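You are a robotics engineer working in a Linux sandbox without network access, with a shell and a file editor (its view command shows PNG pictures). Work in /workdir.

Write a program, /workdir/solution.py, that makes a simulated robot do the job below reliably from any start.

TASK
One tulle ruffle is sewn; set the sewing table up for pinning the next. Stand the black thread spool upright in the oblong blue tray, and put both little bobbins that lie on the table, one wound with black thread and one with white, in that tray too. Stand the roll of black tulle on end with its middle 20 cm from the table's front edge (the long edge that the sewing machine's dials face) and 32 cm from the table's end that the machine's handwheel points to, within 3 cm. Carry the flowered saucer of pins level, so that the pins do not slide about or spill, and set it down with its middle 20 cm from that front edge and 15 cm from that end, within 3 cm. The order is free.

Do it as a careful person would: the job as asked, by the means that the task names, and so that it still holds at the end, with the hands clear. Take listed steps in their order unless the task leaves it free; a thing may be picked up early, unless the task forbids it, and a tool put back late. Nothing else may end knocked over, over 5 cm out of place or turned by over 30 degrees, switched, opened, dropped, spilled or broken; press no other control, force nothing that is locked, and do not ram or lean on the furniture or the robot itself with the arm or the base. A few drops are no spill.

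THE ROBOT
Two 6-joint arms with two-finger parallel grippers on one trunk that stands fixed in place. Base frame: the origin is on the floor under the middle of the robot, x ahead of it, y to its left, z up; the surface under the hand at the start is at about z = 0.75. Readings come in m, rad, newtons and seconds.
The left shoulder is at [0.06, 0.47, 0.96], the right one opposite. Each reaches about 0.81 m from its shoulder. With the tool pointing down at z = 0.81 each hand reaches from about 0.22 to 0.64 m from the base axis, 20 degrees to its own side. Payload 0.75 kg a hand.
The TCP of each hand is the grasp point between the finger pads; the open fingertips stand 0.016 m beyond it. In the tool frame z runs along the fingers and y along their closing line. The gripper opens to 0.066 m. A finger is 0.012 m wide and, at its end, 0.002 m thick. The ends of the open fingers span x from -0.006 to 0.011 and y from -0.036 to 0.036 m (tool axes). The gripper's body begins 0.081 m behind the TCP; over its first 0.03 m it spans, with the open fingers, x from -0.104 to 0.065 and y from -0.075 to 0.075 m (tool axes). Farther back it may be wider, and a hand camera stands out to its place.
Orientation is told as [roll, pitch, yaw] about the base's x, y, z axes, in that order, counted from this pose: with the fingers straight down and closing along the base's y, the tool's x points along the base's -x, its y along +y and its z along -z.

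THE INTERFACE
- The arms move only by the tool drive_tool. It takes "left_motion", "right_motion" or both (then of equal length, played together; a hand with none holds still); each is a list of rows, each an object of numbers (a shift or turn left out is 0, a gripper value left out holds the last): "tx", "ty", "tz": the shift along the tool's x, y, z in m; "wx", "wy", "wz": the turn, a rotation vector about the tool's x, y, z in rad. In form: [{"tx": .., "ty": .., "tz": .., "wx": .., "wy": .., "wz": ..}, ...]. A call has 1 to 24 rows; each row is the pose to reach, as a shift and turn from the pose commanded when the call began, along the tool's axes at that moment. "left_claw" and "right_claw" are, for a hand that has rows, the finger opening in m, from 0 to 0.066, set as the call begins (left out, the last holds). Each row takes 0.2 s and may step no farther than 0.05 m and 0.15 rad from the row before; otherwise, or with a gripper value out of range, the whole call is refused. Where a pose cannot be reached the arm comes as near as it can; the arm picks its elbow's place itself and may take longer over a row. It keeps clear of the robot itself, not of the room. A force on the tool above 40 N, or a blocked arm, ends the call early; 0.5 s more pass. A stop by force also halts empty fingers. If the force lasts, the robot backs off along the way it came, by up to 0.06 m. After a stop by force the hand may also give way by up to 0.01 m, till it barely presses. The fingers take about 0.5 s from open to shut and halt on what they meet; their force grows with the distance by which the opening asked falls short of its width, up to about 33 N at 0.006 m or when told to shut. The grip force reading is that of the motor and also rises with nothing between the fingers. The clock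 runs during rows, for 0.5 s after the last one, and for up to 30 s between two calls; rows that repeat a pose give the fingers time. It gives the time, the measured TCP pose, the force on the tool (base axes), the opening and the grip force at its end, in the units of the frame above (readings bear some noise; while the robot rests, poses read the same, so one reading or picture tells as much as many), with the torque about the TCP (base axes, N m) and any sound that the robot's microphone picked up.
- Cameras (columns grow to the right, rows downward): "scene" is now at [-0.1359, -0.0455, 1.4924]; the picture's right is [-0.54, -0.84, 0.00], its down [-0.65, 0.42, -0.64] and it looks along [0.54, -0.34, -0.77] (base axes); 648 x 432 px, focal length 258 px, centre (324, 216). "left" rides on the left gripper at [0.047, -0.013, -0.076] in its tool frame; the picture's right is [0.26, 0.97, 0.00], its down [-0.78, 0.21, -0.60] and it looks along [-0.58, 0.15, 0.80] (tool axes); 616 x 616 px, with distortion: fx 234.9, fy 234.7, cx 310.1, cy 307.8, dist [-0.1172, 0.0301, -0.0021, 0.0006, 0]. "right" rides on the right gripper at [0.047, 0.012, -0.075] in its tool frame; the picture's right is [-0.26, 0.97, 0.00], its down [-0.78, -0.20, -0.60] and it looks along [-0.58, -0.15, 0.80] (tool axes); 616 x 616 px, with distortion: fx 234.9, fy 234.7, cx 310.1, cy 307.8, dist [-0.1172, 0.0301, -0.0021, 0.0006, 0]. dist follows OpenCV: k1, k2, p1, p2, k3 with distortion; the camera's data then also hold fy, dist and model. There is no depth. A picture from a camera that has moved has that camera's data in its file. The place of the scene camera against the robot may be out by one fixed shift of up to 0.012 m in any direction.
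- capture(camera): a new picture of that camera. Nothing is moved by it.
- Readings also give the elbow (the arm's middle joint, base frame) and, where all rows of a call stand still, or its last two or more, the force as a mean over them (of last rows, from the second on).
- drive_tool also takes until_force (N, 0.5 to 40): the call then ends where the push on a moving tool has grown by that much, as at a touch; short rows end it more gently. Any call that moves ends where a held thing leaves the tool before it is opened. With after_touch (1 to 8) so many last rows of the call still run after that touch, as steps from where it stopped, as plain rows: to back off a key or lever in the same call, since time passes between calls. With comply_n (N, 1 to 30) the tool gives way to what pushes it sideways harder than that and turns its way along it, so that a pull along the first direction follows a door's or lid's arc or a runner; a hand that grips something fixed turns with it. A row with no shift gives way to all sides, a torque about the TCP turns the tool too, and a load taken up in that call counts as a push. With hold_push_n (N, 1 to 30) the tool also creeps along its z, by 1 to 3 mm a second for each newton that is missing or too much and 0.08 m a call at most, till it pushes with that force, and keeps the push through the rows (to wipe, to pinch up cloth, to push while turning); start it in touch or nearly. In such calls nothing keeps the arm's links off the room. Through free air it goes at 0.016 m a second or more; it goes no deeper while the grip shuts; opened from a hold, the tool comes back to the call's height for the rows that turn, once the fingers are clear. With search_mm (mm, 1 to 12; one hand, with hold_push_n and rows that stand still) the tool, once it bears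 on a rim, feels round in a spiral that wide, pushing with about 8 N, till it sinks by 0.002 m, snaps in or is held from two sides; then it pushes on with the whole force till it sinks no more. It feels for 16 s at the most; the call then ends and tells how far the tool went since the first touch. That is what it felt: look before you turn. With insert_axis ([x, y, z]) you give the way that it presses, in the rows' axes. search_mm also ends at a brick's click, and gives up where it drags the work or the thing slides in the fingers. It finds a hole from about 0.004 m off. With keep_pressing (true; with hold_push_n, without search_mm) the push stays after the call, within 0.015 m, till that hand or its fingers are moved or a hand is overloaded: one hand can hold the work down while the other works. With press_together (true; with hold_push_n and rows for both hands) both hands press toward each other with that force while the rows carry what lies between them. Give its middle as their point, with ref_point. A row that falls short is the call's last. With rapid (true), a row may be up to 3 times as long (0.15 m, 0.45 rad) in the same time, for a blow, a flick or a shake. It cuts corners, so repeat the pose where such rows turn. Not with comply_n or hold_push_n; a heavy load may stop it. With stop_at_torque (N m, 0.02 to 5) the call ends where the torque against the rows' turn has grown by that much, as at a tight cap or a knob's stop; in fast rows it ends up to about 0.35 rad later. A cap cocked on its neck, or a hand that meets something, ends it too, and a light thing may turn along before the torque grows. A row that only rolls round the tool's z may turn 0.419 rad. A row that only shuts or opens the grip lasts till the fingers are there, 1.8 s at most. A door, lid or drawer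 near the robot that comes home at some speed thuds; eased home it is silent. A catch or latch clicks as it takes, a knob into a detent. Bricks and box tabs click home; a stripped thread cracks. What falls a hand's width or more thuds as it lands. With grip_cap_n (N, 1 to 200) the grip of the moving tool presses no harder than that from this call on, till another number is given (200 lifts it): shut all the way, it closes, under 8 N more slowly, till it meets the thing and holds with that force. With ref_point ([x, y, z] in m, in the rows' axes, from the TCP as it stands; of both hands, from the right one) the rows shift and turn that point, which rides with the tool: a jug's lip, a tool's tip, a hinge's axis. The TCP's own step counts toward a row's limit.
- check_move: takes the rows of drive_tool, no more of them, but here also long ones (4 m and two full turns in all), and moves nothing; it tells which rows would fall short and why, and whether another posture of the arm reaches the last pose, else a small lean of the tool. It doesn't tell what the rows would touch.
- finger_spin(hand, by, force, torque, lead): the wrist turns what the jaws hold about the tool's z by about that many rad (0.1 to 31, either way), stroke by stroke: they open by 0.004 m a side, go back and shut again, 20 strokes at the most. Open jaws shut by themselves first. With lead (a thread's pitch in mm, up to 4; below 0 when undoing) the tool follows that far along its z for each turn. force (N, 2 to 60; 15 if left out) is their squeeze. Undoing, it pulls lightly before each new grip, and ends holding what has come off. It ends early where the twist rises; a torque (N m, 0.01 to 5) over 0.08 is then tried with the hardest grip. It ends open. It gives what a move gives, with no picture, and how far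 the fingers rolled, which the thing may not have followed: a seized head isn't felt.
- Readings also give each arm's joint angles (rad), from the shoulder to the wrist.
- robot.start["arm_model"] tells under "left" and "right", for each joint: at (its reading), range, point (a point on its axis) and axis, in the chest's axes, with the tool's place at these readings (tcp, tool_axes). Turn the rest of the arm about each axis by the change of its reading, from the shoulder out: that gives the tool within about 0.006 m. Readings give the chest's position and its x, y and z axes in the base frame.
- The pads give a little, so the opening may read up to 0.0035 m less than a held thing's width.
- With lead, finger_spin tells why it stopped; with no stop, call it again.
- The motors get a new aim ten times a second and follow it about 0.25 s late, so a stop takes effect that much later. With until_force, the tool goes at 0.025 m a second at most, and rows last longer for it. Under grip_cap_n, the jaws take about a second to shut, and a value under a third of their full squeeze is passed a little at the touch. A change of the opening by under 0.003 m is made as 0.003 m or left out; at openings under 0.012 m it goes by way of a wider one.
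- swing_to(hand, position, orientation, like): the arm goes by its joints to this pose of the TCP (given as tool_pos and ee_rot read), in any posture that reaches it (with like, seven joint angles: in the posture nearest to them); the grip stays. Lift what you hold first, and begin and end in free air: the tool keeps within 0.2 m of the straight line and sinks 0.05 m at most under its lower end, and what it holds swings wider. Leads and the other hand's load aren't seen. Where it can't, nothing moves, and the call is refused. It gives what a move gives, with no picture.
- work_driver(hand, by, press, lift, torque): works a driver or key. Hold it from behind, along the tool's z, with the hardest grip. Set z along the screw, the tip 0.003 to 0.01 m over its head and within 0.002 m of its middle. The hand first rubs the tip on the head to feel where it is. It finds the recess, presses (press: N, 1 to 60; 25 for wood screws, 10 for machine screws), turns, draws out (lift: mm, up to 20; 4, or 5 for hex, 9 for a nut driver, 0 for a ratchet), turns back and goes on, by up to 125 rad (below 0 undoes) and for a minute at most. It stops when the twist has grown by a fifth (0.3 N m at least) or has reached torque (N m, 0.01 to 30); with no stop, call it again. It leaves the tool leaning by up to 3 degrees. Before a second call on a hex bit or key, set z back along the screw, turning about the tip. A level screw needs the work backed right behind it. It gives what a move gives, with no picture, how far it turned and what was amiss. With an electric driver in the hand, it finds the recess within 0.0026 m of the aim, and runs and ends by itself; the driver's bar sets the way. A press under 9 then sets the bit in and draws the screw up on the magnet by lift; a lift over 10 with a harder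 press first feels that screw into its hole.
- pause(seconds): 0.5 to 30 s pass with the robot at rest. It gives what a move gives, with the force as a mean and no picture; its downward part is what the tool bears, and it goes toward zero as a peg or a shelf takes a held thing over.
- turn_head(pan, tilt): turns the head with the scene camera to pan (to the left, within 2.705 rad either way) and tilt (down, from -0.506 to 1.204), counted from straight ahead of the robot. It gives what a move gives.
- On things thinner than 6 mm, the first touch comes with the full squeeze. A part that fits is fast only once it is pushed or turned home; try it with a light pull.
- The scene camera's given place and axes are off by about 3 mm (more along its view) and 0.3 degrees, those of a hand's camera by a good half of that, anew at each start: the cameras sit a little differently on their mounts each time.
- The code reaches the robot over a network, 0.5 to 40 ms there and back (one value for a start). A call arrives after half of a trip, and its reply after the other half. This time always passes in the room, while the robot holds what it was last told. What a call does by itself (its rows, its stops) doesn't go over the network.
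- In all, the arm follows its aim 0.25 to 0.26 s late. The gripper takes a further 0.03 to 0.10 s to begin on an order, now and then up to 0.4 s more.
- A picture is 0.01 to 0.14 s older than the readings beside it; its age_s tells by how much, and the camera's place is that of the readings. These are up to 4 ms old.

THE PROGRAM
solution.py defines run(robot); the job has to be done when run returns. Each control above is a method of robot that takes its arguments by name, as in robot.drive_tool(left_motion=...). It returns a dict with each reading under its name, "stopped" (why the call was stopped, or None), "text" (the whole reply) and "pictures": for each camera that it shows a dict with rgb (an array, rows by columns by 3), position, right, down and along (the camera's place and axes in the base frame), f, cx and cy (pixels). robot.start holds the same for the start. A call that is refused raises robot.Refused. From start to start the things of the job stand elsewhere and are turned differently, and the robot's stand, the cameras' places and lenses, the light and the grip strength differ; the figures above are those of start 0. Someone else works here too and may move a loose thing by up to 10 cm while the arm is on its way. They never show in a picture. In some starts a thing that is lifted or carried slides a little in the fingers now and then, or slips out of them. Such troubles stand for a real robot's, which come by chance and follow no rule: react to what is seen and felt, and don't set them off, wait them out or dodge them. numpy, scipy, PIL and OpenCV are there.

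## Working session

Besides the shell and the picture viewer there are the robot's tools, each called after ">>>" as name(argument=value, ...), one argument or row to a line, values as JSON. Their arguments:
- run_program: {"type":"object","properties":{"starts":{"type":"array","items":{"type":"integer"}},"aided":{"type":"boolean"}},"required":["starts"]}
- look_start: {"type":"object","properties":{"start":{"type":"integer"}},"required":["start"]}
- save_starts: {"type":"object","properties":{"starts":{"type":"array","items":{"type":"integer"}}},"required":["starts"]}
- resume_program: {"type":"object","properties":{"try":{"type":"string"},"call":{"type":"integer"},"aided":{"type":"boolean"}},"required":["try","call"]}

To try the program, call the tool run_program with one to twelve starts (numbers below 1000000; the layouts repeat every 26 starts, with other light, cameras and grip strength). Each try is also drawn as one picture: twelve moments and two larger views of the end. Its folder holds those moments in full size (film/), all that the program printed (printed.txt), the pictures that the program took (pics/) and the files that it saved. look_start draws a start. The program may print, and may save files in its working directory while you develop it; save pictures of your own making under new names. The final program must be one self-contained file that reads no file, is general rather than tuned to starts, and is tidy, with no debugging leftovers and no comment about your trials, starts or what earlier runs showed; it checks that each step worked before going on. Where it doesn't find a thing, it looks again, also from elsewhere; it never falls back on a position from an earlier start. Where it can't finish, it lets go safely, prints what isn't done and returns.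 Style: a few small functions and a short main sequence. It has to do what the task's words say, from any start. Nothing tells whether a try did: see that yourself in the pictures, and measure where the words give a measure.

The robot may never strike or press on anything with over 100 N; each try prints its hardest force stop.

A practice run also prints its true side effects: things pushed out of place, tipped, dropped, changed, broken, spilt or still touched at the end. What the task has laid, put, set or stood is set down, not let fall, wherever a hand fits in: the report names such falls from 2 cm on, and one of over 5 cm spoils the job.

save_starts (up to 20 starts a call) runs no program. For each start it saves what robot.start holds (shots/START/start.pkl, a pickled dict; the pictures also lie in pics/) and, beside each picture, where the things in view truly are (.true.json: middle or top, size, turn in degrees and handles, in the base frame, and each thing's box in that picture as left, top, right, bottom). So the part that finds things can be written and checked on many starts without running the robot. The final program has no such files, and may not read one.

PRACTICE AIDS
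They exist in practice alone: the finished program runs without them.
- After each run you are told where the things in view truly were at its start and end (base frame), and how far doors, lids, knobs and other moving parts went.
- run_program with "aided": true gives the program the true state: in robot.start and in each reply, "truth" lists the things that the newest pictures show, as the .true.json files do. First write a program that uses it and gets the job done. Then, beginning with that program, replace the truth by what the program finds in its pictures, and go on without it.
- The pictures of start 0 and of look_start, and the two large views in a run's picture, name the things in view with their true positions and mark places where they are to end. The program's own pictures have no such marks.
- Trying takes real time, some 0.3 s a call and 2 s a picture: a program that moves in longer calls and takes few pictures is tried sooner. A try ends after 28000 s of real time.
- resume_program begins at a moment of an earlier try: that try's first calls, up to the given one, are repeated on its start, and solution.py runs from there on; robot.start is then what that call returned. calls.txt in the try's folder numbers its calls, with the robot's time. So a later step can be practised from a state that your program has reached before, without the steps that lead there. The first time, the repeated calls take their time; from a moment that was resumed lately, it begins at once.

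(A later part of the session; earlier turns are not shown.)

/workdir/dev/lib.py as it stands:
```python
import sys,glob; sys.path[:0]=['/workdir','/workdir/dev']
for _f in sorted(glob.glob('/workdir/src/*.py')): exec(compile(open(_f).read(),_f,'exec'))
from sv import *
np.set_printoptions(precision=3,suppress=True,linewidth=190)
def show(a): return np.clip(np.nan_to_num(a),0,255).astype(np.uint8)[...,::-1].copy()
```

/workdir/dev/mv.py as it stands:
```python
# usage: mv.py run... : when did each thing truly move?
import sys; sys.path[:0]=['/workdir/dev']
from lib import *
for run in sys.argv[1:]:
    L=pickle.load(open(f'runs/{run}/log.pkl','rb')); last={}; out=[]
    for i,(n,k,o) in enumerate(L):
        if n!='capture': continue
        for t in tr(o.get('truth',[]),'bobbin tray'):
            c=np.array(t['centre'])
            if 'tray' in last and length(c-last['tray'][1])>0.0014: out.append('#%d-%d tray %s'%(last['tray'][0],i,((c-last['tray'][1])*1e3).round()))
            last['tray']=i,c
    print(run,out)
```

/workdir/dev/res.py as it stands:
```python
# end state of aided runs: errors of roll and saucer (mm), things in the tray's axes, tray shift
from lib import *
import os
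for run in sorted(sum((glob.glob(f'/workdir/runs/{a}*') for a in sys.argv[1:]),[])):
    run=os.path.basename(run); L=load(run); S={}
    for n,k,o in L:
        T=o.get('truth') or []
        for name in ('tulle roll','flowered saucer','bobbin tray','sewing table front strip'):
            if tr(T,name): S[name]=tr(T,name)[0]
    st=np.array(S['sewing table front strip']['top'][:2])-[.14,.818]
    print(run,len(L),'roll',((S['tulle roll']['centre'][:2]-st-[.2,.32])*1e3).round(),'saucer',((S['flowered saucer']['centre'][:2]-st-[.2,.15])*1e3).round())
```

>>> resume_program(
  try="020_start77",
  call=110,
  aided=true,
)

```text
start 77: the program ran to its end; ended at 580 s after 175 calls; force stops 0; side effects: none; picture: runs/024_start77/film.png
truly, at the start (base frame, m): thread spool middle [0.226, 0.082, 0.777], turned -45.0 degrees; bobbin tray top [0.34, 0.04, 0.752], turned -22.0 degrees; wound bobbin middle [0.23, -0.153, 0.756], turned -154.0 degrees; tulle roll middle [0.49, -0.326, 0.83], turned 131.0 degrees; sewing table front strip top [0.26, 0.298, 0.75], turned -90.0 degrees; flowered saucer middle [0.671, -0.364, 0.764], turned 126.0 degrees; bobbin tray middle [0.34, 0.04, 0.758], turned -22.0 degrees; gathered tulle ruffle middle [0.543, -0.029, 0.78], its own corners [[0.497, -0.117, 0.751], [0.504, 0.058, 0.786], [0.504, 0.068, 0.812], [0.496, -0.09, 0.816]], 44% lying open; thread spool middle [0.31, 0.248, 0.777], turned -90.0 degrees; reverse lever middle [0.776, 0.061, 0.976], slid to -0.0 (shut 0.0, open 0.012); speed slider middle [0.78, 0.005, 0.959], slid to 0.022 (shut 0.022, open 0.044); stitch length dial middle [0.773, -0.131, 0.971], turned to 60.0 degrees (shut 0.0, open 180.0); start stop button middle [0.782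, 0.133, 0.973], slid to -0.0 (shut 0.0, open 0.002)
truly, at the end (base frame, m): thread spool middle [0.338, 0.03, 0.781], turned 30.0 degrees; bobbin tray top [0.34, 0.04, 0.752], turned -22.0 degrees; wound bobbin middle [0.349, 0.062, 0.76], turned -160.0 degrees; wound bobbin middle [0.325, 0.009, 0.76], turned 15.0 degrees; tulle roll middle [0.316, -0.201, 0.83], turned 138.0 degrees; sewing table front strip top [0.26, 0.298, 0.75], turned -90.0 degrees; flowered saucer middle [0.31, -0.375, 0.764], turned 172.0 degrees; sewing pin middle [0.296, -0.379, 0.757], turned 142.0 degrees; sewing pin middle [0.296, -0.365, 0.757], turned -57.0 degrees; sewing pin middle [0.304, -0.365, 0.757], turned 129.0 degrees; sewing pin middle [0.305, -0.361, 0.757], turned 129.0 degrees; sewing machine plug middle [0.45, -0.515, 0.668], turned 0.0 degrees; thread spool middle [0.31, 0.248, 0.777], turned -90.0 degrees
truly, parts that move: reverse lever slides from 0 (shut) to 12 (open) mm: -0 at the start, -0 to -0 on the way, -0 at the end; speed slider slides from 22 (shut) to 44 (open) mm: 22 at the start, 22 to 22 on the way, 22 at the end; stitch length dial turns from 0 (shut) to 180 (open) degrees: 60 at the start, 60 to 60 on the way, 60 at the end; start stop button slides from 0 (shut) to 2 (open) mm: -0 at the start, -0 to -0 on the way, -0 at the end; accessory drawer slides from 0 (shut) to 48 (open) mm: 0 at the start, 0 to 0 on the way, 0 at the end; stitch pattern dial turns from 0 (shut) to 180 (open) degrees: 0 at the start, 0 to 0 on the way, 0 at the end; bobbin cover slides from 0 (shut) to 34 (open) mm: 0 at the start, 0 to 0 on the way, 0 at the end; starch spray trigger turns from 0 (shut) to 22 (open) degrees: -0 at the start, -0 to -0 on the way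, -0 at the end
```

```bash
cd /workdir; sed -n 3,64p runs/024_start77/trace.txt | cut -c1-200
```

```text
#10 look l tcp[309 219 950] tray None | s[297 244 808]e[-13  -4   4] | in 
#12 look l tcp[300  62 949] tray [324  37 750]e[-16  -3   0] | sY[294 241 807]e[-16  -7   2] s[215  78 815]e[-11  -4  11] | in b[ -1 -33  22]
#16 look r tcp[ 298 -166  949] tray None | b[ 185 -199  771]e[-7  8  9] | in 
#20 look l tcp[343  32 877] tray [332  38 750]e[-8 -2  0] |  | in b[ -3 -33  24]
#21-20 plan_transfer bobbin right h5 l-32 c24.4 tot40.3 end[326  46 766]
#21-20 plan_transfer bobbin right h5 l-32 c24.4 tot28.6 end[260 -40 762]
#21-20 plan_transfer bobbin left h39 l-8 c1.9 tot5.8 end[342  66 766]
#26 look r tcp[ 234 -193  833] tray None | b[ 191 -203  769]e[-1  4  7] | in 
#28 look r tcp[ 216 -201  795] tray None | b[ 192 -204  768]e[0 3 6] | in 
#30 look r tcp[ 202 -203  772] tray None | b[ 192 -204  767]e[0 3 5] | in 
#21-31 pick_up w0.0186 top[5 0 9] tcp[ 201 -203  772]
#33-32 put_stance h-19 c3.9 pos[269 -43 767]
#36-38 lower off[0 0 6]
#46 look l tcp[352  31 879] tray [332  37 750]e[-8 -3  0] | b[253 -43 777]e[-5 -3 15] | in b[ -3 -33  24]
#47-46 plan_transfer bobbin left h39 l-8 c2.2 tot6.0 end[342  65 766]
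#47-46 plan_transfer bobbin right h30 l-8 c0.3 tot0.9 end[260 -40 762]
#47-46 plan_transfer bobbin left h27 l-8 c3.6 tot7.5 end[342  65 766]
#50 look l tcp[264 -32 831] tray [334  39 750]e[-6 -1  0] | b[256 -39 770]e[-2  1  8] | in b[ -2 -29  16]
#52 look l tcp[265 -35 801] tray [336  40 750]e[-4  0  0] | b[258 -38 769]e[0 2 7] | in b[ -2 -30  17]
#54 look l tcp[263 -33 777] tray [338  40 750]e[-2  0  0] | b[260 -37 768]e[2 3 6] | in b[ -3 -29  16]
#56 look l tcp[265 -33 775] tray [338  40 750]e[-2  0  0] | b[261 -38 769]e[3 2 7] | in b[ -3 -30  17]
#47-57 pick_up w0.0186 top[7 0 7] tcp[266 -33 775]
#59-58 put_stance h51 c4.3 pos[352  71 772]
#62 look l tcp[351  72 794] tray [342  40 750]e[2 0 0] |  | in b[ -2 -32  24]
#63-62 measure_load w0.0186 top[7 0 7] e[2 4 5]
#64-66 lower off[1 0 5]
#68-67 measure_load w0.0186 top[7 0 7] e[3 4 5]
#73 look l tcp[361  35 881] tray [331  37 750]e[-9 -3  0] |  | in b[ 2 24 20] b[ -2 -33  24]
#78 look r tcp[301 -60 950] tray [338  41 750]e[-2  1  0] | sK[226  83 814]e[ 0  1 10] | in b[ 1 20 20] b[ -3 -38  22]
#79-78 plan_transfer spool left h-7 l-8 c0.3 tot4.4 end[343  29 809]
#82 look l tcp[242  80 877] tray [331  38 750]e[-9 -2  0] | sK[221  80 813]e[-5 -2  8] | in b[ 0 27 14]
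#84 look l tcp[234  80 842] tray [334  41 750]e[-6  1  0] | sK[224  82 811]e[-2  0  6] | in b[ 0 27 13]
#86 look l tcp[229  80 796] tray None | sK[228  83 810]e[2 1 5] | in 
#88 look l tcp[232  83 794] tray None | sK[228  83 810]e[2 1 6] | in 
#79-89 pick_up w0.0258 top[  6   0 -17] tcp[232  85 792]
#91-90 put_stance h51 c2.3 pos[340  36 791]
#94 look l tcp[340  35 815] tray [339  41 750]e[-1  1  0] |  | in b[ -2 -34  24]
#95-94 measure_load w0.0258 top[  7  -1 -17] e[3 4 6]T2
#96-100 lower off[-1 -2  0]
#102-101 measure_load w0.0244 top[  6  -2 -23] e[4 3 5]
#107 look l tcp[358  35 882] tray [331  37 750]e[-9 -3  0] |  | in b[ 1 24 20] b[ -2 -33  24] s[ 5 -6 65]
#108-111 survey roll [ 506 -334  910]e[16 -8  0] saucer [ 688 -372  778]e[17 -8  0] tray [331  37 750]
#112-111 plan_transfer roll right h17 l0 c0.0 tot0.0 end[ 332 -212  910]
#115-114 find_roll [ 489 -323  913]e[-1  3  3] 0.97
#117-116 find_roll [ 488 -323  913]e[-2  3  3] 1.00
#119-118 find_roll [ 489 -324  913]e[-1  2  3] 0.83
#121-120 find_roll None
#112-121 pick_up w0.0256 top[  3  28 -14] tcp[ 500 -353  899]
#123-122 put_stance h22 c0.0 pos[ 328 -228  896]
#124-127 lower off[2 0 3]
#130-131 survey roll [ 328 -208  910]e[12 -7  0] saucer [ 688 -372  778]e[17 -8  0] tray [331  37 750]
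#132-132 survey roll [ 328 -208  910]e[12 -7  0] saucer [ 688 -372  778]e[17 -8  0] tray [331  37 750]
#133-132 saucer_headings [45. 75.]
#137-136 follow_saucer [ 673 -371  786]e[ 2 -7  8] n[ 0.1 -2.5] 0.96
#137-136 follow_saucer [ 670 -377  799]e[ -1 -13  21] n[-6.6  0.8] 0.52
#137-136 find_saucer [ 673 -371  786]e[ 2 -7  8] n[ 0.1 -2.5] 0.96
#139-138 follow_saucer [ 673 -371  787]e[ 2 -7  9] n[-0.  -2.6] 0.97
#139-138 find_saucer [ 673 -371  787]e[ 2 -7  9] n[-0.  -2.6] 0.97
#141-140 follow_saucer [ 674 -373  785]e[ 3 -9  7] n[ 0.1 -2.5] 0.82
#143-142 follow_saucer [ 673 -373  784]e[ 2 -9  6] n[ 0.3 -2.7] 0.82
#143-142 saucer_headings [45. 90.]
#147-146 follow_saucer [ 663 -382  801]e[ -4 -20   9]T1 n[ 1.8 -2.9] 0.64
```

>>> run_program(
  starts=[103,104,107,111,113,117,120,122,123,125,127,128],
  aided=true,
)

```text
start 103: the program ran to its end; ended at 388 s after 208 calls; force stops 0; side effects: none; picture: runs/025_start103/film.png
truly, at the start (base frame, m): thread spool middle [0.226, 0.082, 0.777], turned -45.0 degrees; bobbin tray top [0.34, 0.04, 0.752], turned -22.0 degrees; wound bobbin middle [0.23, -0.153, 0.756], turned -154.0 degrees; tulle roll middle [0.49, -0.326, 0.83], turned 131.0 degrees; sewing table front strip top [0.26, 0.298, 0.75], turned -90.0 degrees; flowered saucer middle [0.671, -0.364, 0.764], turned 126.0 degrees; bobbin tray middle [0.34, 0.04, 0.758], turned -22.0 degrees; gathered tulle ruffle middle [0.543, -0.03, 0.78], its own corners [[0.497, -0.118, 0.751], [0.504, 0.058, 0.786], [0.504, 0.068, 0.812], [0.496, -0.09, 0.816]], 44% lying open; thread spool middle [0.31, 0.248, 0.777], turned -90.0 degrees; speed slider middle [0.78, 0.005, 0.959], slid to 0.022 (shut 0.022, open 0.044); reverse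 lever middle [0.776, 0.061, 0.976], slid to -0.0 (shut 0.0, open 0.012); stitch length dial middle [0.773, -0.131, 0.971], turned to 60.0 degrees (shut 0.0, open 180.0); stitch pattern dial middle [0.772, -0.134, 0.873], turned to 0.0 degrees (shut 0.0, open 180.0)
truly, at the end (base frame, m): thread spool middle [0.338, 0.046, 0.781], turned -23.0 degrees; bobbin tray top [0.337, 0.035, 0.752], turned -22.0 degrees; wound bobbin middle [0.342, 0.011, 0.76], turned 171.0 degrees; wound bobbin middle [0.319, 0.019, 0.76], turned -55.0 degrees; tulle roll middle [0.322, -0.199, 0.83], turned 130.0 degrees; sewing table front strip top [0.26, 0.298, 0.75], turned -90.0 degrees; flowered saucer middle [0.318, -0.364, 0.764], turned 155.0 degrees; sewing pin middle [0.294, -0.359, 0.757], turned -79.0 degrees; sewing pin middle [0.31, -0.361, 0.757], turned 118.0 degrees; sewing pin middle [0.303, -0.358, 0.757], turned 124.0 degrees; sewing pin middle [0.308, -0.343, 0.758], turned -72.0 degrees; sewing pin middle [0.315, -0.345, 0.757], turned 112.0 degrees; sewing pin middle [0.316, -0.34, 0.758], turned 112.0 degrees; sewing machine plug middle [0.45, -0.515, 0.668], turned 0.0 degrees; thread spool middle [0.31, 0.248, 0.777], turned -90.0 degrees
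truly, parts that move: speed slider slides from 22 (shut) to 44 (open) mm: 22 at the start, 22 to 22 on the way, 22 at the end; reverse lever slides from 0 (shut) to 12 (open) mm: -0 at the start, -0 to -0 on the way, -0 at the end; stitch length dial turns from 0 (shut) to 180 (open) degrees: 60 at the start, 60 to 60 on the way, 60 at the end; stitch pattern dial turns from 0 (shut) to 180 (open) degrees: 0 at the start, 0 to 0 on the way, 0 at the end; accessory drawer slides from 0 (shut) to 48 (open) mm: 0 at the start, 0 to 0 on the way, 0 at the end; start stop button slides from 0 (shut) to 2 (open) mm: -0 at the start, -0 to -0 on the way, -0 at the end; bobbin cover slides from 0 (shut) to 34 (open) mm: 0 at the start, 0 to 0 on the way, 0 at the end; starch spray trigger turns from 0 (shut) to 22 (open) degrees: -0 at the start, -0 to -0 on the way, -0 at the end
#60 Setback: the bobbin is not where it was

start 104: the program ran to its end; ended at 328 s after 175 calls; force stops 0; side effects: none; picture: runs/025_start104/film.png
truly, at the start (base frame, m): thread spool middle [0.33, 0.141, 0.777], turned -8.0 degrees; bobbin tray top [0.439, -0.02, 0.752], turned 34.0 degrees; wound bobbin middle [0.418, -0.25, 0.756], turned -112.0 degrees; wound bobbin middle [0.253, -0.046, 0.756], turned -179.0 degrees; tulle roll middle [0.615, -0.394, 0.83], turned -14.0 degrees; sewing table front strip top [0.36, 0.248, 0.75], turned -90.0 degrees; flowered saucer middle [0.759, -0.386, 0.764], turned -89.0 degrees; bobbin tray middle [0.439, -0.02, 0.758], turned 34.0 degrees; thread spool middle [0.41, 0.198, 0.777], turned -90.0 degrees; gathered tulle ruffle middle [0.643, -0.079, 0.78], its own corners [[0.597, -0.167, 0.751], [0.604, 0.008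, 0.786], [0.604, 0.018, 0.812], [0.596, -0.14, 0.816]], 44% lying open
truly, at the end (base frame, m): thread spool middle [0.432, -0.033, 0.781], turned -42.0 degrees; bobbin tray top [0.439, -0.02, 0.752], turned 34.0 degrees; wound bobbin middle [0.464, -0.027, 0.76], turned -121.0 degrees; wound bobbin middle [0.423, 0.0, 0.76], turned -132.0 degrees; tulle roll middle [0.428, -0.251, 0.83], turned -2.0 degrees; sewing table front strip top [0.36, 0.248, 0.75], turned -90.0 degrees; flowered saucer middle [0.422, -0.42, 0.764], turned -52.0 degrees
truly, parts that move: accessory drawer slides from 0 (shut) to 48 (open) mm: 0 at the start, 0 to 0 on the way, 0 at the end; stitch pattern dial turns from 0 (shut) to 180 (open) degrees: 0 at the start, 0 to 0 on the way, 0 at the end; speed slider slides from 22 (shut) to 44 (open) mm: 22 at the start, 22 to 22 on the way, 22 at the end; reverse lever slides from 0 (shut) to 12 (open) mm: -0 at the start, -0 to -0 on the way, -0 at the end; starch spray trigger turns from 0 (shut) to 22 (open) degrees: -0 at the start, -0 to -0 on the way, -0 at the end; stitch length dial turns from 0 (shut) to 180 (open) degrees: 60 at the start, 60 to 60 on the way, 60 at the end; bobbin winder slides from 0 (shut) to 8 (open) mm: 0 at the start, 0 to 0 on the way, 0 at the end; handwheel turns from 0 (shut) to 360 (open) degrees: -0 at the start, -0 to -0 on the way, -0 at the end

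start 107: the program ran to its end; ended at 341 s after 195 calls; force stops 0; side effects: none; picture: runs/025_start107/film.png
truly, at the start (base frame, m): thread spool middle [0.434, 0.188, 0.777], turned 101.0 degrees; bobbin tray top [0.286, 0.224, 0.752], turned -159.0 degrees; wound bobbin middle [0.26, 0.023, 0.756], turned 123.0 degrees; wound bobbin middle [0.372, -0.044, 0.756], turned 61.0 degrees; tulle roll middle [0.531, -0.204, 0.83], turned 143.0 degrees; sewing table front strip top [0.31, 0.398, 0.75], turned -90.0 degrees; flowered saucer middle [0.707, -0.242, 0.764], turned 125.0 degrees; bobbin tray middle [0.286, 0.224, 0.758], turned -159.0 degrees; thread spool middle [0.36, 0.348, 0.777], turned -90.0 degrees; gathered tulle ruffle middle [0.593, 0.07, 0.78], its own corners [[0.547, -0.018, 0.751], [0.554, 0.158, 0.786], [0.554, 0.168, 0.812], [0.546, 0.01, 0.816]], 44% lying open
truly, at the end (base frame, m): thread spool middle [0.271, 0.218, 0.781], turned 107.0 degrees; bobbin tray top [0.278, 0.222, 0.752], turned -159.0 degrees; wound bobbin middle [0.289, 0.194, 0.76], turned 48.0 degrees; wound bobbin middle [0.267, 0.258, 0.76], turned 16.0 degrees; tulle roll middle [0.367, -0.1, 0.83], turned 163.0 degrees; sewing table front strip top [0.31, 0.398, 0.75], turned -90.0 degrees; flowered saucer middle [0.364, -0.267, 0.764], turned 149.0 degrees; thread spool middle [0.36, 0.348, 0.777], turned -90.0 degrees; sewing pin middle [0.349, -0.274, 0.757], turned -71.0 degrees; sewing pin middle [0.34, -0.267, 0.757], turned -84.0 degrees; sewing pin middle [0.363, -0.27, 0.757], turned -75.0 degrees; sewing pin middle [0.356, -0.269, 0.757], turned 112.0 degrees; sewing pin middle [0.35, -0.266, 0.757], turned 119.0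 degrees; sewing pin middle [0.356, -0.254, 0.757], turned -79.0 degrees; sewing pin middle [0.374, -0.262, 0.757], turned 70.0 degrees; sewing pin middle [0.363, -0.256, 0.757], turned 107.0 degrees
truly, parts that move: accessory drawer slides from 0 (shut) to 48 (open) mm: 0 at the start, 0 to 0 on the way, 0 at the end; reverse lever slides from 0 (shut) to 12 (open) mm: -0 at the start, -0 to -0 on the way, -0 at the end; start stop button slides from 0 (shut) to 2 (open) mm: -0 at the start, -0 to -0 on the way, -0 at the end; bobbin cover slides from 0 (shut) to 34 (open) mm: 0 at the start, 0 to 0 on the way, 0 at the end; stitch pattern dial turns from 0 (shut) to 180 (open) degrees: 0 at the start, 0 to 0 on the way, 0 at the end; stitch length dial turns from 0 (shut) to 180 (open) degrees: 60 at the start, 60 to 60 on the way, 60 at the end; starch spray trigger turns from 0 (shut) to 22 (open) degrees: -0 at the start, -0 to -0 on the way, -0 at the end; handwheel turns from 0 (shut) to 360 (open) degrees: -0 at the start, -0 to -0 on the way, -0 at the end

start 111: the program ran to its end; ended at 488 s after 277 calls; force stops 0; side effects: none; picture: runs/025_start111/film.png
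truly, at the start (base frame, m): thread spool middle [0.404, 0.234, 0.777], turned 5.0 degrees; bobbin tray top [0.37, 0.068, 0.752], turned -90.0 degrees; wound bobbin middle [0.406, 0.129, 0.756], turned -26.0 degrees; wound bobbin middle [0.227, -0.028, 0.756], turned -133.0 degrees; tulle roll middle [0.531, -0.308, 0.83], turned -94.0 degrees; sewing table front strip top [0.31, 0.348, 0.75], turned -90.0 degrees; flowered saucer middle [0.709, -0.284, 0.764], turned -106.0 degrees; bobbin tray middle [0.37, 0.068, 0.758], turned -90.0 degrees; gathered tulle ruffle middle [0.593, 0.021, 0.78], its own corners [[0.547, -0.067, 0.751], [0.554, 0.108, 0.786], [0.554, 0.118, 0.812], [0.546, -0.04, 0.816]], 44% lying open; thread spool middle [0.36, 0.298, 0.777], turned -90.0 degrees
truly, at the end (base frame, m): thread spool middle [0.369, 0.076, 0.781], turned -38.0 degrees; bobbin tray top [0.37, 0.068, 0.752], turned -90.0 degrees; wound bobbin middle [0.339, 0.069, 0.76], turned 65.0 degrees; wound bobbin middle [0.399, 0.067, 0.76], turned -127.0 degrees; tulle roll middle [0.364, -0.15, 0.83], turned -78.0 degrees; sewing table front strip top [0.31, 0.348, 0.75], turned -90.0 degrees; flowered saucer middle [0.376, -0.315, 0.764], turned -64.0 degrees; thread spool middle [0.36, 0.298, 0.777], turned -90.0 degrees; sewing pin middle [0.361, -0.305, 0.757], turned -134.0 degrees; sewing pin middle [0.368, -0.304, 0.757], turned 41.0 degrees; sewing pin middle [0.372, -0.289, 0.757], turned -5.0 degrees; sewing pin middle [0.382, -0.288, 0.757], turned 167.0 degrees; sewing machine plug middle [0.5, -0.465, 0.668], turned 0.0 degrees
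truly, parts that move: accessory drawer slides from 0 (shut) to 48 (open) mm: 0 at the start, 0 to 0 on the way, 0 at the end; speed slider slides from 22 (shut) to 44 (open) mm: 22 at the start, 22 to 22 on the way, 22 at the end; bobbin cover slides from 0 (shut) to 34 (open) mm: 0 at the start, 0 to 0 on the way, 0 at the end; reverse lever slides from 0 (shut) to 12 (open) mm: -0 at the start, -0 to -0 on the way, -0 at the end; stitch pattern dial turns from 0 (shut) to 180 (open) degrees: 0 at the start, 0 to 0 on the way, 0 at the end; starch spray trigger turns from 0 (shut) to 22 (open) degrees: -0 at the start, -0 to -0 on the way, -0 at the end; stitch length dial turns from 0 (shut) to 180 (open) degrees: 60 at the start, 60 to 60 on the way, 60 at the end; handwheel turns from 0 (shut) to 360 (open) degrees: -0 at the start, -0 to -0 on the way, -0 at the end
#54 Setback: the bobbin is not where it was
#93 Setback: the bobbin is not where it was

start 113: the program ran to its end; ended at 319 s after 178 calls; force stops 0; side effects: none; picture: runs/025_start113/film.png
truly, at the start (base frame, m): thread spool middle [0.352, 0.184, 0.777], turned -130.0 degrees; bobbin tray top [0.256, 0.07, 0.752], turned -5.0 degrees; wound bobbin middle [0.326, 0.001, 0.756], turned 84.0 degrees; wound bobbin middle [0.226, -0.08, 0.756], turned -151.0 degrees; tulle roll middle [0.482, -0.276, 0.83], turned -134.0 degrees; sewing table front strip top [0.26, 0.348, 0.75], turned -90.0 degrees; flowered saucer middle [0.664, -0.264, 0.764], turned -85.0 degrees; bobbin tray middle [0.256, 0.07, 0.758], turned -5.0 degrees; gathered tulle ruffle middle [0.543, 0.02, 0.78], its own corners [[0.497, -0.068, 0.751], [0.504, 0.108, 0.786], [0.504, 0.118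, 0.812], [0.496, -0.04, 0.816]], 44% lying open; thread spool middle [0.31, 0.298, 0.777], turned -90.0 degrees; reverse lever middle [0.776, 0.111, 0.976], slid to -0.0 (shut 0.0, open 0.012); speed slider middle [0.78, 0.055, 0.959], slid to 0.022 (shut 0.022, open 0.044); start stop button middle [0.782, 0.183, 0.973], slid to -0.0 (shut 0.0, open 0.002)
truly, at the end (base frame, m): thread spool middle [0.246, 0.069, 0.781], turned -152.0 degrees; bobbin tray top [0.255, 0.067, 0.752], turned -5.0 degrees; wound bobbin middle [0.26, 0.095, 0.76], turned 6.0 degrees; wound bobbin middle [0.265, 0.051, 0.76], turned -174.0 degrees; tulle roll middle [0.313, -0.146, 0.83], turned -127.0 degrees; sewing table front strip top [0.26, 0.348, 0.75], turned -90.0 degrees; flowered saucer middle [0.324, -0.32, 0.764], turned -38.0 degrees; sewing pin middle [0.323, -0.332, 0.757], turned -80.0 degrees; sewing pin middle [0.313, -0.325, 0.757], turned -118.0 degrees; sewing pin middle [0.307, -0.321, 0.757], turned -111.0 degrees; sewing pin middle [0.313, -0.318, 0.757], turned 64.0 degrees; sewing pin middle [0.332, -0.32, 0.757], turned -75.0 degrees; thread spool middle [0.31, 0.298, 0.777], turned -90.0 degrees; sewing pin middle [0.325, -0.319, 0.757], turned 97.0 degrees; sewing pin middle [0.348, -0.325, 0.757], turned 89.0 degrees; sewing pin middle [0.34, -0.316, 0.757], turned 103.0 degrees
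truly, parts that move: reverse lever slides from 0 (shut) to 12 (open) mm: -0 at the start, -0 to -0 on the way, -0 at the end; speed slider slides from 22 (shut) to 44 (open) mm: 22 at the start, 22 to 22 on the way, 22 at the end; start stop button slides from 0 (shut) to 2 (open) mm: -0 at the start, -0 to -0 on the way, -0 at the end; stitch pattern dial turns from 0 (shut) to 180 (open) degrees: 0 at the start, 0 to 0 on the way, 0 at the end; accessory drawer slides from 0 (shut) to 48 (open) mm: 0 at the start, 0 to 0 on the way, 0 at the end; bobbin cover slides from 0 (shut) to 34 (open) mm: 0 at the start, 0 to 0 on the way, 0 at the end; stitch length dial turns from 0 (shut) to 180 (open) degrees: 60 at the start, 60 to 60 on the way, 60 at the end; starch spray trigger turns from 0 (shut) to 22 (open) degrees: -0 at the start, -0 to -0 on the way, -0 at the end

start 117: the program ran to its end; ended at 357 s after 205 calls; force stops 0; side effects: tulle roll black was dropped, not set down; tulle roll was let fall 6 cm into its place; picture: runs/025_start117/film.png
truly, at the start (base frame, m): thread spool middle [0.359, 0.196, 0.777], turned -61.0 degrees; bobbin tray top [0.359, 0.075, 0.752], turned 14.0 degrees; wound bobbin middle [0.379, -0.091, 0.756], turned 79.0 degrees; wound bobbin middle [0.243, 0.04, 0.756], turned 129.0 degrees; tulle roll middle [0.531, -0.212, 0.83], turned -15.0 degrees; sewing table front strip top [0.31, 0.398, 0.75], turned -90.0 degrees; flowered saucer middle [0.71, -0.277, 0.764], turned -135.0 degrees; bobbin tray middle [0.359, 0.075, 0.758], turned 14.0 degrees; thread spool middle [0.36, 0.348, 0.777], turned -90.0 degrees; gathered tulle ruffle middle [0.593, 0.07, 0.78], its own corners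 [[0.547, -0.018, 0.751], [0.554, 0.158, 0.786], [0.554, 0.168, 0.812], [0.546, 0.01, 0.816]], 44% lying open
truly, at the end (base frame, m): thread spool middle [0.354, 0.075, 0.781], turned -31.0 degrees; bobbin tray top [0.359, 0.075, 0.752], turned 14.0 degrees; wound bobbin middle [0.37, 0.046, 0.76], turned 41.0 degrees; wound bobbin middle [0.354, 0.105, 0.76], turned 48.0 degrees; tulle roll middle [0.369, -0.112, 0.83], turned -2.0 degrees; sewing table front strip top [0.31, 0.398, 0.75], turned -90.0 degrees; flowered saucer middle [0.377, -0.27, 0.764], turned -110.0 degrees; thread spool middle [0.36, 0.348, 0.777], turned -90.0 degrees; sewing pin middle [0.372, -0.262, 0.757], turned 166.0 degrees; sewing pin middle [0.373, -0.256, 0.757], turned 176.0 degrees; sewing pin middle [0.397, -0.258, 0.757], turned 118.0 degrees; sewing machine plug middle [0.5, -0.415, 0.668], turned 0.0 degrees
truly, parts that move: stitch pattern dial turns from 0 (shut) to 180 (open) degrees: 0 at the start, 0 to 0 on the way, 0 at the end; speed slider slides from 22 (shut) to 44 (open) mm: 22 at the start, 22 to 22 on the way, 22 at the end; stitch length dial turns from 0 (shut) to 180 (open) degrees: 60 at the start, 60 to 60 on the way, 60 at the end; starch spray trigger turns from 0 (shut) to 22 (open) degrees: -0 at the start, -0 to -0 on the way, -0 at the end; handwheel turns from 0 (shut) to 360 (open) degrees: -0 at the start, -0 to -0 on the way, -0 at the end; starch spray trigger turns from 0 (shut) to 22 (open) degrees: -0 at the start, -0 to -0 on the way, -0 at the end; starch spray trigger turns from 0 (shut) to 22 (open) degrees: -0 at the start, -0 to -0 on the way, -0 at the end

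start 120: the program ran to its end; ended at 290 s after 167 calls; force stops 0; side effects: none; picture: runs/025_start120/film.png
truly, at the start (base frame, m): thread spool middle [0.339, 0.185, 0.777], turned 56.0 degrees; bobbin tray top [0.339, 0.084, 0.752], turned -93.0 degrees; wound bobbin middle [0.226, 0.08, 0.756], turned 5.0 degrees; wound bobbin middle [0.304, -0.006, 0.756], turned 176.0 degrees; tulle roll middle [0.53, -0.294, 0.83], turned 30.0 degrees; sewing table front strip top [0.26, 0.348, 0.75], turned -90.0 degrees; flowered saucer middle [0.731, -0.228, 0.764], turned -90.0 degrees; bobbin tray middle [0.339, 0.084, 0.758], turned -93.0 degrees; gathered tulle ruffle middle [0.543, 0.02, 0.78], its own corners [[0.497, -0.068, 0.751], [0.504, 0.108, 0.786], [0.504, 0.118, 0.812], [0.496, -0.04, 0.816]], 44% lying open; thread spool middle [0.31, 0.298, 0.777], turned -90.0 degrees; reverse lever middle [0.776, 0.111, 0.976], slid to -0.0 (shut 0.0, open 0.012); speed slider middle [0.78, 0.055, 0.959], slid to 0.022 (shut 0.022, open 0.044); stitch length dial middle [0.773, -0.081, 0.971], turned to 60.0 degrees (shut 0.0, open 180.0); start stop button middle [0.782, 0.183, 0.973], slid to -0.0 (shut 0.0, open 0.002)
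truly, at the end (base frame, m): thread spool middle [0.344, 0.073, 0.781], turned 27.0 degrees; bobbin tray top [0.339, 0.084, 0.752], turned -93.0 degrees; wound bobbin middle [0.374, 0.083, 0.76], turned 7.0 degrees; wound bobbin middle [0.312, 0.083, 0.76], turned -152.0 degrees; tulle roll middle [0.319, -0.148, 0.83], turned 48.0 degrees; sewing table front strip top [0.26, 0.348, 0.75], turned -90.0 degrees; flowered saucer middle [0.315, -0.317, 0.764], turned -61.0 degrees; sewing pin middle [0.307, -0.33, 0.757], turned -104.0 degrees; sewing pin middle [0.315, -0.334, 0.757], turned 70.0 degrees; sewing pin middle [0.327, -0.326, 0.757], turned -92.0 degrees; sewing pin middle [0.304, -0.317, 0.757], turned -141.0 degrees; sewing pin middle [0.323, -0.32, 0.757], turned -98.0 degrees; thread spool middle [0.31, 0.298, 0.777], turned -90.0 degrees; sewing pin middle [0.299, -0.311, 0.757], turned -135.0 degrees; sewing pin middle [0.317, -0.316, 0.757], turned 74.0 degrees; sewing pin middle [0.332, -0.319, 0.757], turned 79.0 degrees
truly, parts that move: reverse lever slides from 0 (shut) to 12 (open) mm: -0 at the start, -0 to -0 on the way, -0 at the end; speed slider slides from 22 (shut) to 44 (open) mm: 22 at the start, 22 to 22 on the way, 22 at the end; stitch length dial turns from 0 (shut) to 180 (open) degrees: 60 at the start, 60 to 60 on the way, 60 at the end; start stop button slides from 0 (shut) to 2 (open) mm: -0 at the start, -0 to -0 on the way, -0 at the end; accessory drawer slides from 0 (shut) to 48 (open) mm: 0 at the start, 0 to 0 on the way, 0 at the end; stitch pattern dial turns from 0 (shut) to 180 (open) degrees: 0 at the start, 0 to 0 on the way, 0 at the end; bobbin cover slides from 0 (shut) to 34 (open) mm: 0 at the start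, 0 to 0 on the way, 0 at the end; starch spray trigger turns from 0 (shut) to 22 (open) degrees: -0 at the start, -0 to -0 on the way, -0 at the end

start 122: the program ran to its end; ended at 298 s after 167 calls; force stops 0; side effects: none; picture: runs/025_start122/film.png
truly, at the start (base frame, m): thread spool middle [0.236, 0.154, 0.777], turned 51.0 degrees; bobbin tray top [0.317, 0.129, 0.752], turned 171.0 degrees; wound bobbin middle [0.237, 0.092, 0.756], turned -37.0 degrees; wound bobbin middle [0.231, -0.02, 0.756], turned 120.0 degrees; tulle roll middle [0.476, -0.264, 0.83], turned 146.0 degrees; sewing table front strip top [0.26, 0.348, 0.75], turned -90.0 degrees; flowered saucer middle [0.667, -0.306, 0.764], turned -133.0 degrees; bobbin tray middle [0.317, 0.129, 0.758], turned 171.0 degrees; thread spool middle [0.31, 0.298, 0.777], turned -90.0 degrees; gathered tulle ruffle middle [0.543, 0.02, 0.78], its own corners [[0.497, -0.068, 0.751], [0.504, 0.108, 0.786], [0.504, 0.118, 0.812], [0.496, -0.04, 0.816]], 44% lying open; starch spray trigger middle [0.852, -0.361, 0.94], turned to -0.0 degrees (shut 0.0, open 22.0); stitch length dial middle [0.773, -0.081, 0.971], turned to 60.0 degrees (shut 0.0, open 180.0); oil bottle cap middle [0.851, -0.319, 0.883], turned -148.0 degrees; bobbin winder middle [0.817, -0.112, 1.029], slid to 0.0 (shut 0.0, open 0.008); stitch pattern dial middle [0.772, -0.084, 0.873], turned to 0.0 degrees (shut 0.0, open 180.0); handwheel middle [0.852, -0.165, 0.964], turned to -0.0 degrees (shut 0.0, open 360.0)
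truly, at the end (base frame, m): thread spool middle [0.317, 0.125, 0.781], turned 23.0 degrees; bobbin tray top [0.321, 0.13, 0.752], turned 172.0 degrees; wound bobbin middle [0.324, 0.159, 0.76], turned -96.0 degrees; wound bobbin middle [0.317, 0.096, 0.76], turned -5.0 degrees; tulle roll middle [0.316, -0.152, 0.83], turned 153.0 degrees; sewing table front strip top [0.26, 0.348, 0.75], turned -90.0 degrees; flowered saucer middle [0.317, -0.317, 0.764], turned -88.0 degrees; sewing pin middle [0.307, -0.313, 0.757], turned -167.0 degrees; thread spool middle [0.31, 0.298, 0.777], turned -90.0 degrees; sewing pin middle [0.305, -0.305, 0.757], turned -160.0 degrees; sewing pin middle [0.312, -0.308, 0.757], turned 15.0 degrees; sewing pin middle [0.322, -0.296, 0.757], turned -34.0 degrees; sewing pin middle [0.333, -0.298, 0.757], turned 138.0 degrees; sewing machine plug middle [0.45, -0.465, 0.668], turned 0.0 degrees
truly, parts that move: starch spray trigger turns from 0 (shut) to 22 (open) degrees: -0 at the start, -0 to -0 on the way, -0 at the end; stitch length dial turns from 0 (shut) to 180 (open) degrees: 60 at the start, 60 to 60 on the way, 60 at the end; bobbin winder slides from 0 (shut) to 8 (open) mm: 0 at the start, 0 to 0 on the way, 0 at the end; stitch pattern dial turns from 0 (shut) to 180 (open) degrees: 0 at the start, 0 to 0 on the way, 0 at the end; handwheel turns from 0 (shut) to 360 (open) degrees: -0 at the start, -0 to -0 on the way, -0 at the end; reverse lever slides from 0 (shut) to 12 (open) mm: -0 at the start, -0 to -0 on the way, -0 at the end; speed slider slides from 22 (shut) to 44 (open) mm: 22 at the start, 22 to 22 on the way, 22 at the end; start stop button slides from 0 (shut) to 2 (open) mm: -0 at the start, -0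 to -0 on the way, -0 at the end

start 123: the program ran to its end; ended at 343 s after 195 calls; force stops 0; side effects: none; picture: runs/025_start123/film.png
truly, at the start (base frame, m): thread spool middle [0.269, 0.107, 0.777], turned -7.0 degrees; bobbin tray top [0.328, 0.026, 0.752], turned -110.0 degrees; wound bobbin middle [0.38, -0.081, 0.756], turned 70.0 degrees; wound bobbin middle [0.258, -0.178, 0.756], turned -138.0 degrees; tulle roll middle [0.57, -0.304, 0.83], turned -115.0 degrees; sewing table front strip top [0.26, 0.298, 0.75], turned -90.0 degrees; flowered saucer middle [0.732, -0.278, 0.764], turned -90.0 degrees; bobbin tray middle [0.328, 0.026, 0.758], turned -110.0 degrees; gathered tulle ruffle middle [0.543, -0.029, 0.78], its own corners [[0.497, -0.117, 0.751], [0.504, 0.058, 0.786], [0.504, 0.068, 0.812], [0.496, -0.09, 0.816]], 44% lying open; thread spool middle [0.31, 0.248, 0.777], turned -90.0 degrees; speed slider middle [0.78, 0.005, 0.959], slid to 0.022 (shut 0.022, open 0.044); reverse lever middle [0.776, 0.061, 0.976], slid to -0.0 (shut 0.0, open 0.012); stitch length dial middle [0.773, -0.131, 0.971], turned to 60.0 degrees (shut 0.0, open 180.0); stitch pattern dial middle [0.772, -0.134, 0.873], turned to 0.0 degrees (shut 0.0, open 180.0)
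truly, at the end (base frame, m): thread spool middle [0.323, 0.012, 0.781], turned -48.0 degrees; bobbin tray top [0.328, 0.019, 0.752], turned -110.0 degrees; wound bobbin middle [0.353, 0.024, 0.76], turned 94.0 degrees; wound bobbin middle [0.315, 0.038, 0.76], turned -171.0 degrees; tulle roll middle [0.32, -0.198, 0.83], turned -102.0 degrees; sewing table front strip top [0.26, 0.298, 0.75], turned -90.0 degrees; flowered saucer middle [0.328, -0.361, 0.764], turned -44.0 degrees; thread spool middle [0.31, 0.248, 0.777], turned -90.0 degrees
truly, parts that move: speed slider slides from 22 (shut) to 44 (open) mm: 22 at the start, 22 to 22 on the way, 22 at the end; reverse lever slides from 0 (shut) to 12 (open) mm: -0 at the start, -0 to -0 on the way, -0 at the end; stitch length dial turns from 0 (shut) to 180 (open) degrees: 60 at the start, 60 to 60 on the way, 60 at the end; stitch pattern dial turns from 0 (shut) to 180 (open) degrees: 0 at the start, 0 to 0 on the way, 0 at the end; accessory drawer slides from 0 (shut) to 48 (open) mm: 0 at the start, 0 to 0 on the way, 0 at the end; bobbin cover slides from 0 (shut) to 34 (open) mm: 0 at the start, 0 to 0 on the way, 0 at the end; start stop button slides from 0 (shut) to 2 (open) mm: -0 at the start, -0 to -0 on the way, -0 at the end; starch spray trigger turns from 0 (shut) to 22 (open) degrees: -0 at the start, -0 to -0 on the way, -0 at the end

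start 125: the program ran to its end; ended at 313 s after 183 calls; force stops 0; side effects: none; picture: runs/025_start125/film.png
truly, at the start (base frame, m): thread spool middle [0.275, 0.16, 0.777], turned -129.0 degrees; bobbin tray top [0.278, 0.058, 0.752], turned -95.0 degrees; wound bobbin middle [0.291, -0.013, 0.756], turned 177.0 degrees; wound bobbin middle [0.27, -0.079, 0.756], turned -2.0 degrees; tulle roll middle [0.561, -0.295, 0.83], turned -43.0 degrees; sewing table front strip top [0.26, 0.348, 0.75], turned -90.0 degrees; flowered saucer middle [0.731, -0.228, 0.764], turned -90.0 degrees; bobbin tray middle [0.278, 0.058, 0.758], turned -95.0 degrees; gathered tulle ruffle middle [0.543, 0.02, 0.78], its own corners [[0.497, -0.068, 0.751], [0.504, 0.108, 0.786], [0.504, 0.118, 0.812], [0.496, -0.04, 0.816]], 44% lying open; thread spool middle [0.31, 0.298, 0.777], turned -90.0 degrees; stitch length dial middle [0.773, -0.081, 0.971], turned to 60.0 degrees (shut 0.0, open 180.0); speed slider middle [0.78, 0.055, 0.959], slid to 0.022 (shut 0.022, open 0.044); stitch pattern dial middle [0.772, -0.084, 0.873], turned to 0.0 degrees (shut 0.0, open 180.0); reverse lever middle [0.776, 0.111, 0.976], slid to -0.0 (shut 0.0, open 0.012)
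truly, at the end (base frame, m): thread spool middle [0.282, 0.07, 0.781], turned -147.0 degrees; bobbin tray top [0.28, 0.061, 0.752], turned -95.0 degrees; wound bobbin middle [0.309, 0.059, 0.76], turned 119.0 degrees; wound bobbin middle [0.26, 0.046, 0.76], turned 8.0 degrees; tulle roll middle [0.327, -0.155, 0.83], turned -28.0 degrees; sewing table front strip top [0.26, 0.348, 0.75], turned -90.0 degrees; flowered saucer middle [0.319, -0.323, 0.764], turned -63.0 degrees; sewing pin middle [0.312, -0.335, 0.757], turned -107.0 degrees; sewing pin middle [0.32, -0.34, 0.757], turned 68.0 degrees; sewing pin middle [0.315, -0.334, 0.757], turned -106.0 degrees; sewing pin middle [0.331, -0.332, 0.757], turned -93.0 degrees; sewing pin middle [0.31, -0.322, 0.757], turned -144.0 degrees; sewing pin middle [0.328, -0.326, 0.757], turned -101.0 degrees; sewing pin middle [0.306, -0.316, 0.757], turned -138.0 degrees; sewing pin middle [0.322, -0.322, 0.757], turned 71.0 degrees; sewing pin middle [0.312, -0.316, 0.757], turned 38.0 degrees
truly, parts that move: stitch length dial turns from 0 (shut) to 180 (open) degrees: 60 at the start, 60 to 60 on the way, 60 at the end; speed slider slides from 22 (shut) to 44 (open) mm: 22 at the start, 22 to 22 on the way, 22 at the end; stitch pattern dial turns from 0 (shut) to 180 (open) degrees: 0 at the start, 0 to 0 on the way, 0 at the end; reverse lever slides from 0 (shut) to 12 (open) mm: -0 at the start, -0 to -0 on the way, -0 at the end; starch spray trigger turns from 0 (shut) to 22 (open) degrees: -0 at the start, -0 to -0 on the way, -0 at the end; power switch turns from -14 (shut) to 14 (open) degrees: 14 at the start, 14 to 14 on the way, 14 at the end; handwheel turns from 0 (shut) to 360 (open) degrees: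 -0 at the start, -0 to -0 on the way, -0 at the end; starch spray trigger turns from 0 (shut) to 22 (open) degrees: -0 at the start, -0 to -0 on the way, -0 at the end

start 127: the program ran to its end; ended at 325 s after 185 calls; force stops 0; side effects: none; picture: runs/025_start127/film.png
truly, at the start (base frame, m): thread spool middle [0.433, 0.193, 0.777], turned 14.0 degrees; bobbin tray top [0.36, 0.036, 0.752], turned 90.0 degrees; wound bobbin middle [0.353, -0.195, 0.756], turned 108.0 degrees; wound bobbin middle [0.375, -0.038, 0.756], turned -171.0 degrees; tulle roll middle [0.526, -0.355, 0.83], turned 116.0 degrees; sewing table front strip top [0.31, 0.298, 0.75], turned -90.0 degrees; flowered saucer middle [0.727, -0.341, 0.764], turned -168.0 degrees; bobbin tray middle [0.36, 0.036, 0.758], turned 90.0 degrees; gathered tulle ruffle middle [0.593, -0.03, 0.78], its own corners [[0.547, -0.118, 0.751], [0.554, 0.058, 0.786], [0.554, 0.068, 0.812], [0.546, -0.09, 0.816]], 44% lying open; thread spool middle [0.36, 0.248, 0.777], turned -90.0 degrees
truly, at the end (base frame, m): thread spool middle [0.359, 0.048, 0.781], turned 20.0 degrees; bobbin tray top [0.36, 0.035, 0.752], turned 90.0 degrees; wound bobbin middle [0.379, 0.027, 0.76], turned 150.0 degrees; wound bobbin middle [0.333, 0.026, 0.76], turned -144.0 degrees; tulle roll middle [0.38, -0.197, 0.83], turned 132.0 degrees; sewing table front strip top [0.31, 0.298, 0.75], turned -90.0 degrees; flowered saucer middle [0.374, -0.38, 0.764], turned -135.0 degrees; thread spool middle [0.36, 0.248, 0.777], turned -90.0 degrees
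truly, parts that move: accessory drawer slides from 0 (shut) to 48 (open) mm: 0 at the start, 0 to 0 on the way, 0 at the end; start stop button slides from 0 (shut) to 2 (open) mm: -0 at the start, -0 to -0 on the way, -0 at the end; reverse lever slides from 0 (shut) to 12 (open) mm: -0 at the start, -0 to -0 on the way, -0 at the end; speed slider slides from 22 (shut) to 44 (open) mm: 22 at the start, 22 to 22 on the way, 22 at the end; bobbin cover slides from 0 (shut) to 34 (open) mm: 0 at the start, 0 to 0 on the way, 0 at the end; starch spray trigger turns from 0 (shut) to 22 (open) degrees: -0 at the start, -0 to -0 on the way, -0 at the end; stitch length dial turns from 0 (shut) to 180 (open) degrees: 60 at the start, 60 to 60 on the way, 60 at the end; stitch pattern dial turns from 0 (shut) to 180 (open) degrees: 0 at the start, 0 to 0 on the way, 0 at the end

start 128: the program ran to its end; ended at 317 s after 179 calls; force stops 0; side effects: none; picture: runs/025_start128/film.png
truly, at the start (base frame, m): thread spool middle [0.39, 0.138, 0.777], turned 118.0 degrees; bobbin tray top [0.289, 0.027, 0.752], turned 145.0 degrees; wound bobbin middle [0.355, -0.145, 0.756], turned 159.0 degrees; wound bobbin middle [0.268, -0.144, 0.756], turned 27.0 degrees; tulle roll middle [0.553, -0.303, 0.83], turned -126.0 degrees; sewing table front strip top [0.31, 0.298, 0.75], turned -90.0 degrees; flowered saucer middle [0.734, -0.347, 0.764], turned 170.0 degrees; bobbin tray middle [0.289, 0.027, 0.758], turned 145.0 degrees; gathered tulle ruffle middle [0.593, -0.029, 0.78], its own corners [[0.547, -0.117, 0.751], [0.554, 0.058, 0.786], [0.554, 0.068, 0.812], [0.546, -0.09, 0.816]], 44% lying open; thread spool middle [0.36, 0.248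, 0.777], turned -90.0 degrees
truly, at the end (base frame, m): thread spool middle [0.266, 0.024, 0.781], turned 78.0 degrees; wound bobbin middle [0.266, 0.001, 0.76], turned 167.0 degrees; wound bobbin middle [0.293, 0.044, 0.76], turned -21.0 degrees; tulle roll middle [0.374, -0.194, 0.83], turned -102.0 degrees; sewing table front strip top [0.31, 0.298, 0.75], turned -90.0 degrees; flowered saucer middle [0.371, -0.375, 0.764], turned -160.0 degrees; thread spool middle [0.36, 0.248, 0.777], turned -90.0 degrees
truly, parts that move: accessory drawer slides from 0 (shut) to 48 (open) mm: 0 at the start, 0 to 0 on the way, 0 at the end; reverse lever slides from 0 (shut) to 12 (open) mm: -0 at the start, -0 to -0 on the way, -0 at the end; start stop button slides from 0 (shut) to 2 (open) mm: -0 at the start, -0 to -0 on the way, -0 at the end; stitch length dial turns from 0 (shut) to 180 (open) degrees: 60 at the start, 60 to 60 on the way, 60 at the end; stitch pattern dial turns from 0 (shut) to 180 (open) degrees: 0 at the start, 0 to 0 on the way, 0 at the end; starch spray trigger turns from 0 (shut) to 22 (open) degrees: -0 at the start, -0 to -0 on the way, -0 at the end; handwheel turns from 0 (shut) to 360 (open) degrees: -0 at the start, -0 to -0 on the way, -0 at the end; starch spray trigger turns from 0 (shut) to 22 (open) degrees: -0 at the start, -0 to -0 on the way, -0 at the end
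```

```bash
cd /workdir; grep -n -A14 "plan_transfer roll" runs/025_start117/trace.txt | cut -c1-180 | head -50; python3 dev/res.py 025; python3 dev/mv.py 025_start128 025_start107 025_start103 025_start123
```

```text
53:#133-132 plan_transfer roll right h-19 l8 c1.5 tot1.9 end[ 374 -100  910]
54-#136-135 find_roll [ 538 -214  907]e[ 7 -2 -3] 0.97
55-#138-137 find_roll [ 536 -213  907]e[ 5 -1 -3] 0.83
56-#140-139 find_roll None
57-#133-140 pick_up w0.0250 top[  3  28 -12] tcp[ 531 -242  896]
58-#142-141 put_stance h1 c0.3 pos[ 384 -131  899]
59-#143-147 lower off[ 1  0 -3]
60-#150-151 survey roll [ 372 -110  910]e[3 2 0] saucer [ 715 -276  778]e[5 1 0] tray [366  81 750]
61-#152-152 survey roll [ 372 -110  910]e[3 2 0] saucer [ 715 -276  778]e[5 1 0] tray [366  81 750]
62-#153-152 saucer_headings [45. 75.]
63-#157-156 follow_saucer [ 706 -278  769]e[-4 -1 -9] n[0.7 0.9] 0.98
64-#157-156 follow_saucer [ 851 -280  773]e[141  -3  -5] n[-4.2 -2.8] 0.42
65-#157-156 follow_saucer [ 736 -280  796]e[26 -3 18] n[-1.9 -1.9] 0.33
66-#157-156 find_saucer [ 706 -278  769]e[-4 -1 -9] n[0.7 0.9] 0.98
67-#159-158 follow_saucer [ 707 -276  769]e[-3  1 -9] n[0.8 0.8] 0.83
025_start103 209 roll [2. 1.] saucer [-2.  6.]
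025_start104 176 roll [ 8. -1.] saucer [ 2. -0.]
025_start107 196 roll [-3. -0.] saucer [-6.  3.]
025_start111 278 roll [-6. -0.] saucer [6. 5.]
025_start113 179 roll [-7.  4.] saucer [ 4. -0.]
025_start117 206 roll [ -1. -12.] saucer [ 7. -0.]
025_start120 168 roll [-1.  2.] saucer [-5.  3.]
025_start122 168 roll [-4. -2.] saucer [-3.  3.]
025_start123 196 roll [0. 2.] saucer [8. 9.]
025_start125 184 roll [ 7. -5.] saucer [-1. -3.]
025_start127 186 roll [10.  3.] saucer [  4. -10.]
025_start128 180 roll [4. 6.] saucer [ 1. -5.]
025_start128 ['#39-45 tray [-6. -2.  0.]']
025_start107 ['#40-46 tray [-5.  0.  0.]', '#87-94 tray [ 1. -1.  0.]', '#94-100 tray [-4. -1.  0.]']
025_start103 ['#79-86 tray [0. 2. 0.]', '#86-94 tray [-4. -6.  0.]']
025_start123 ['#77-83 tray [ 0. -7.  0.]']
```

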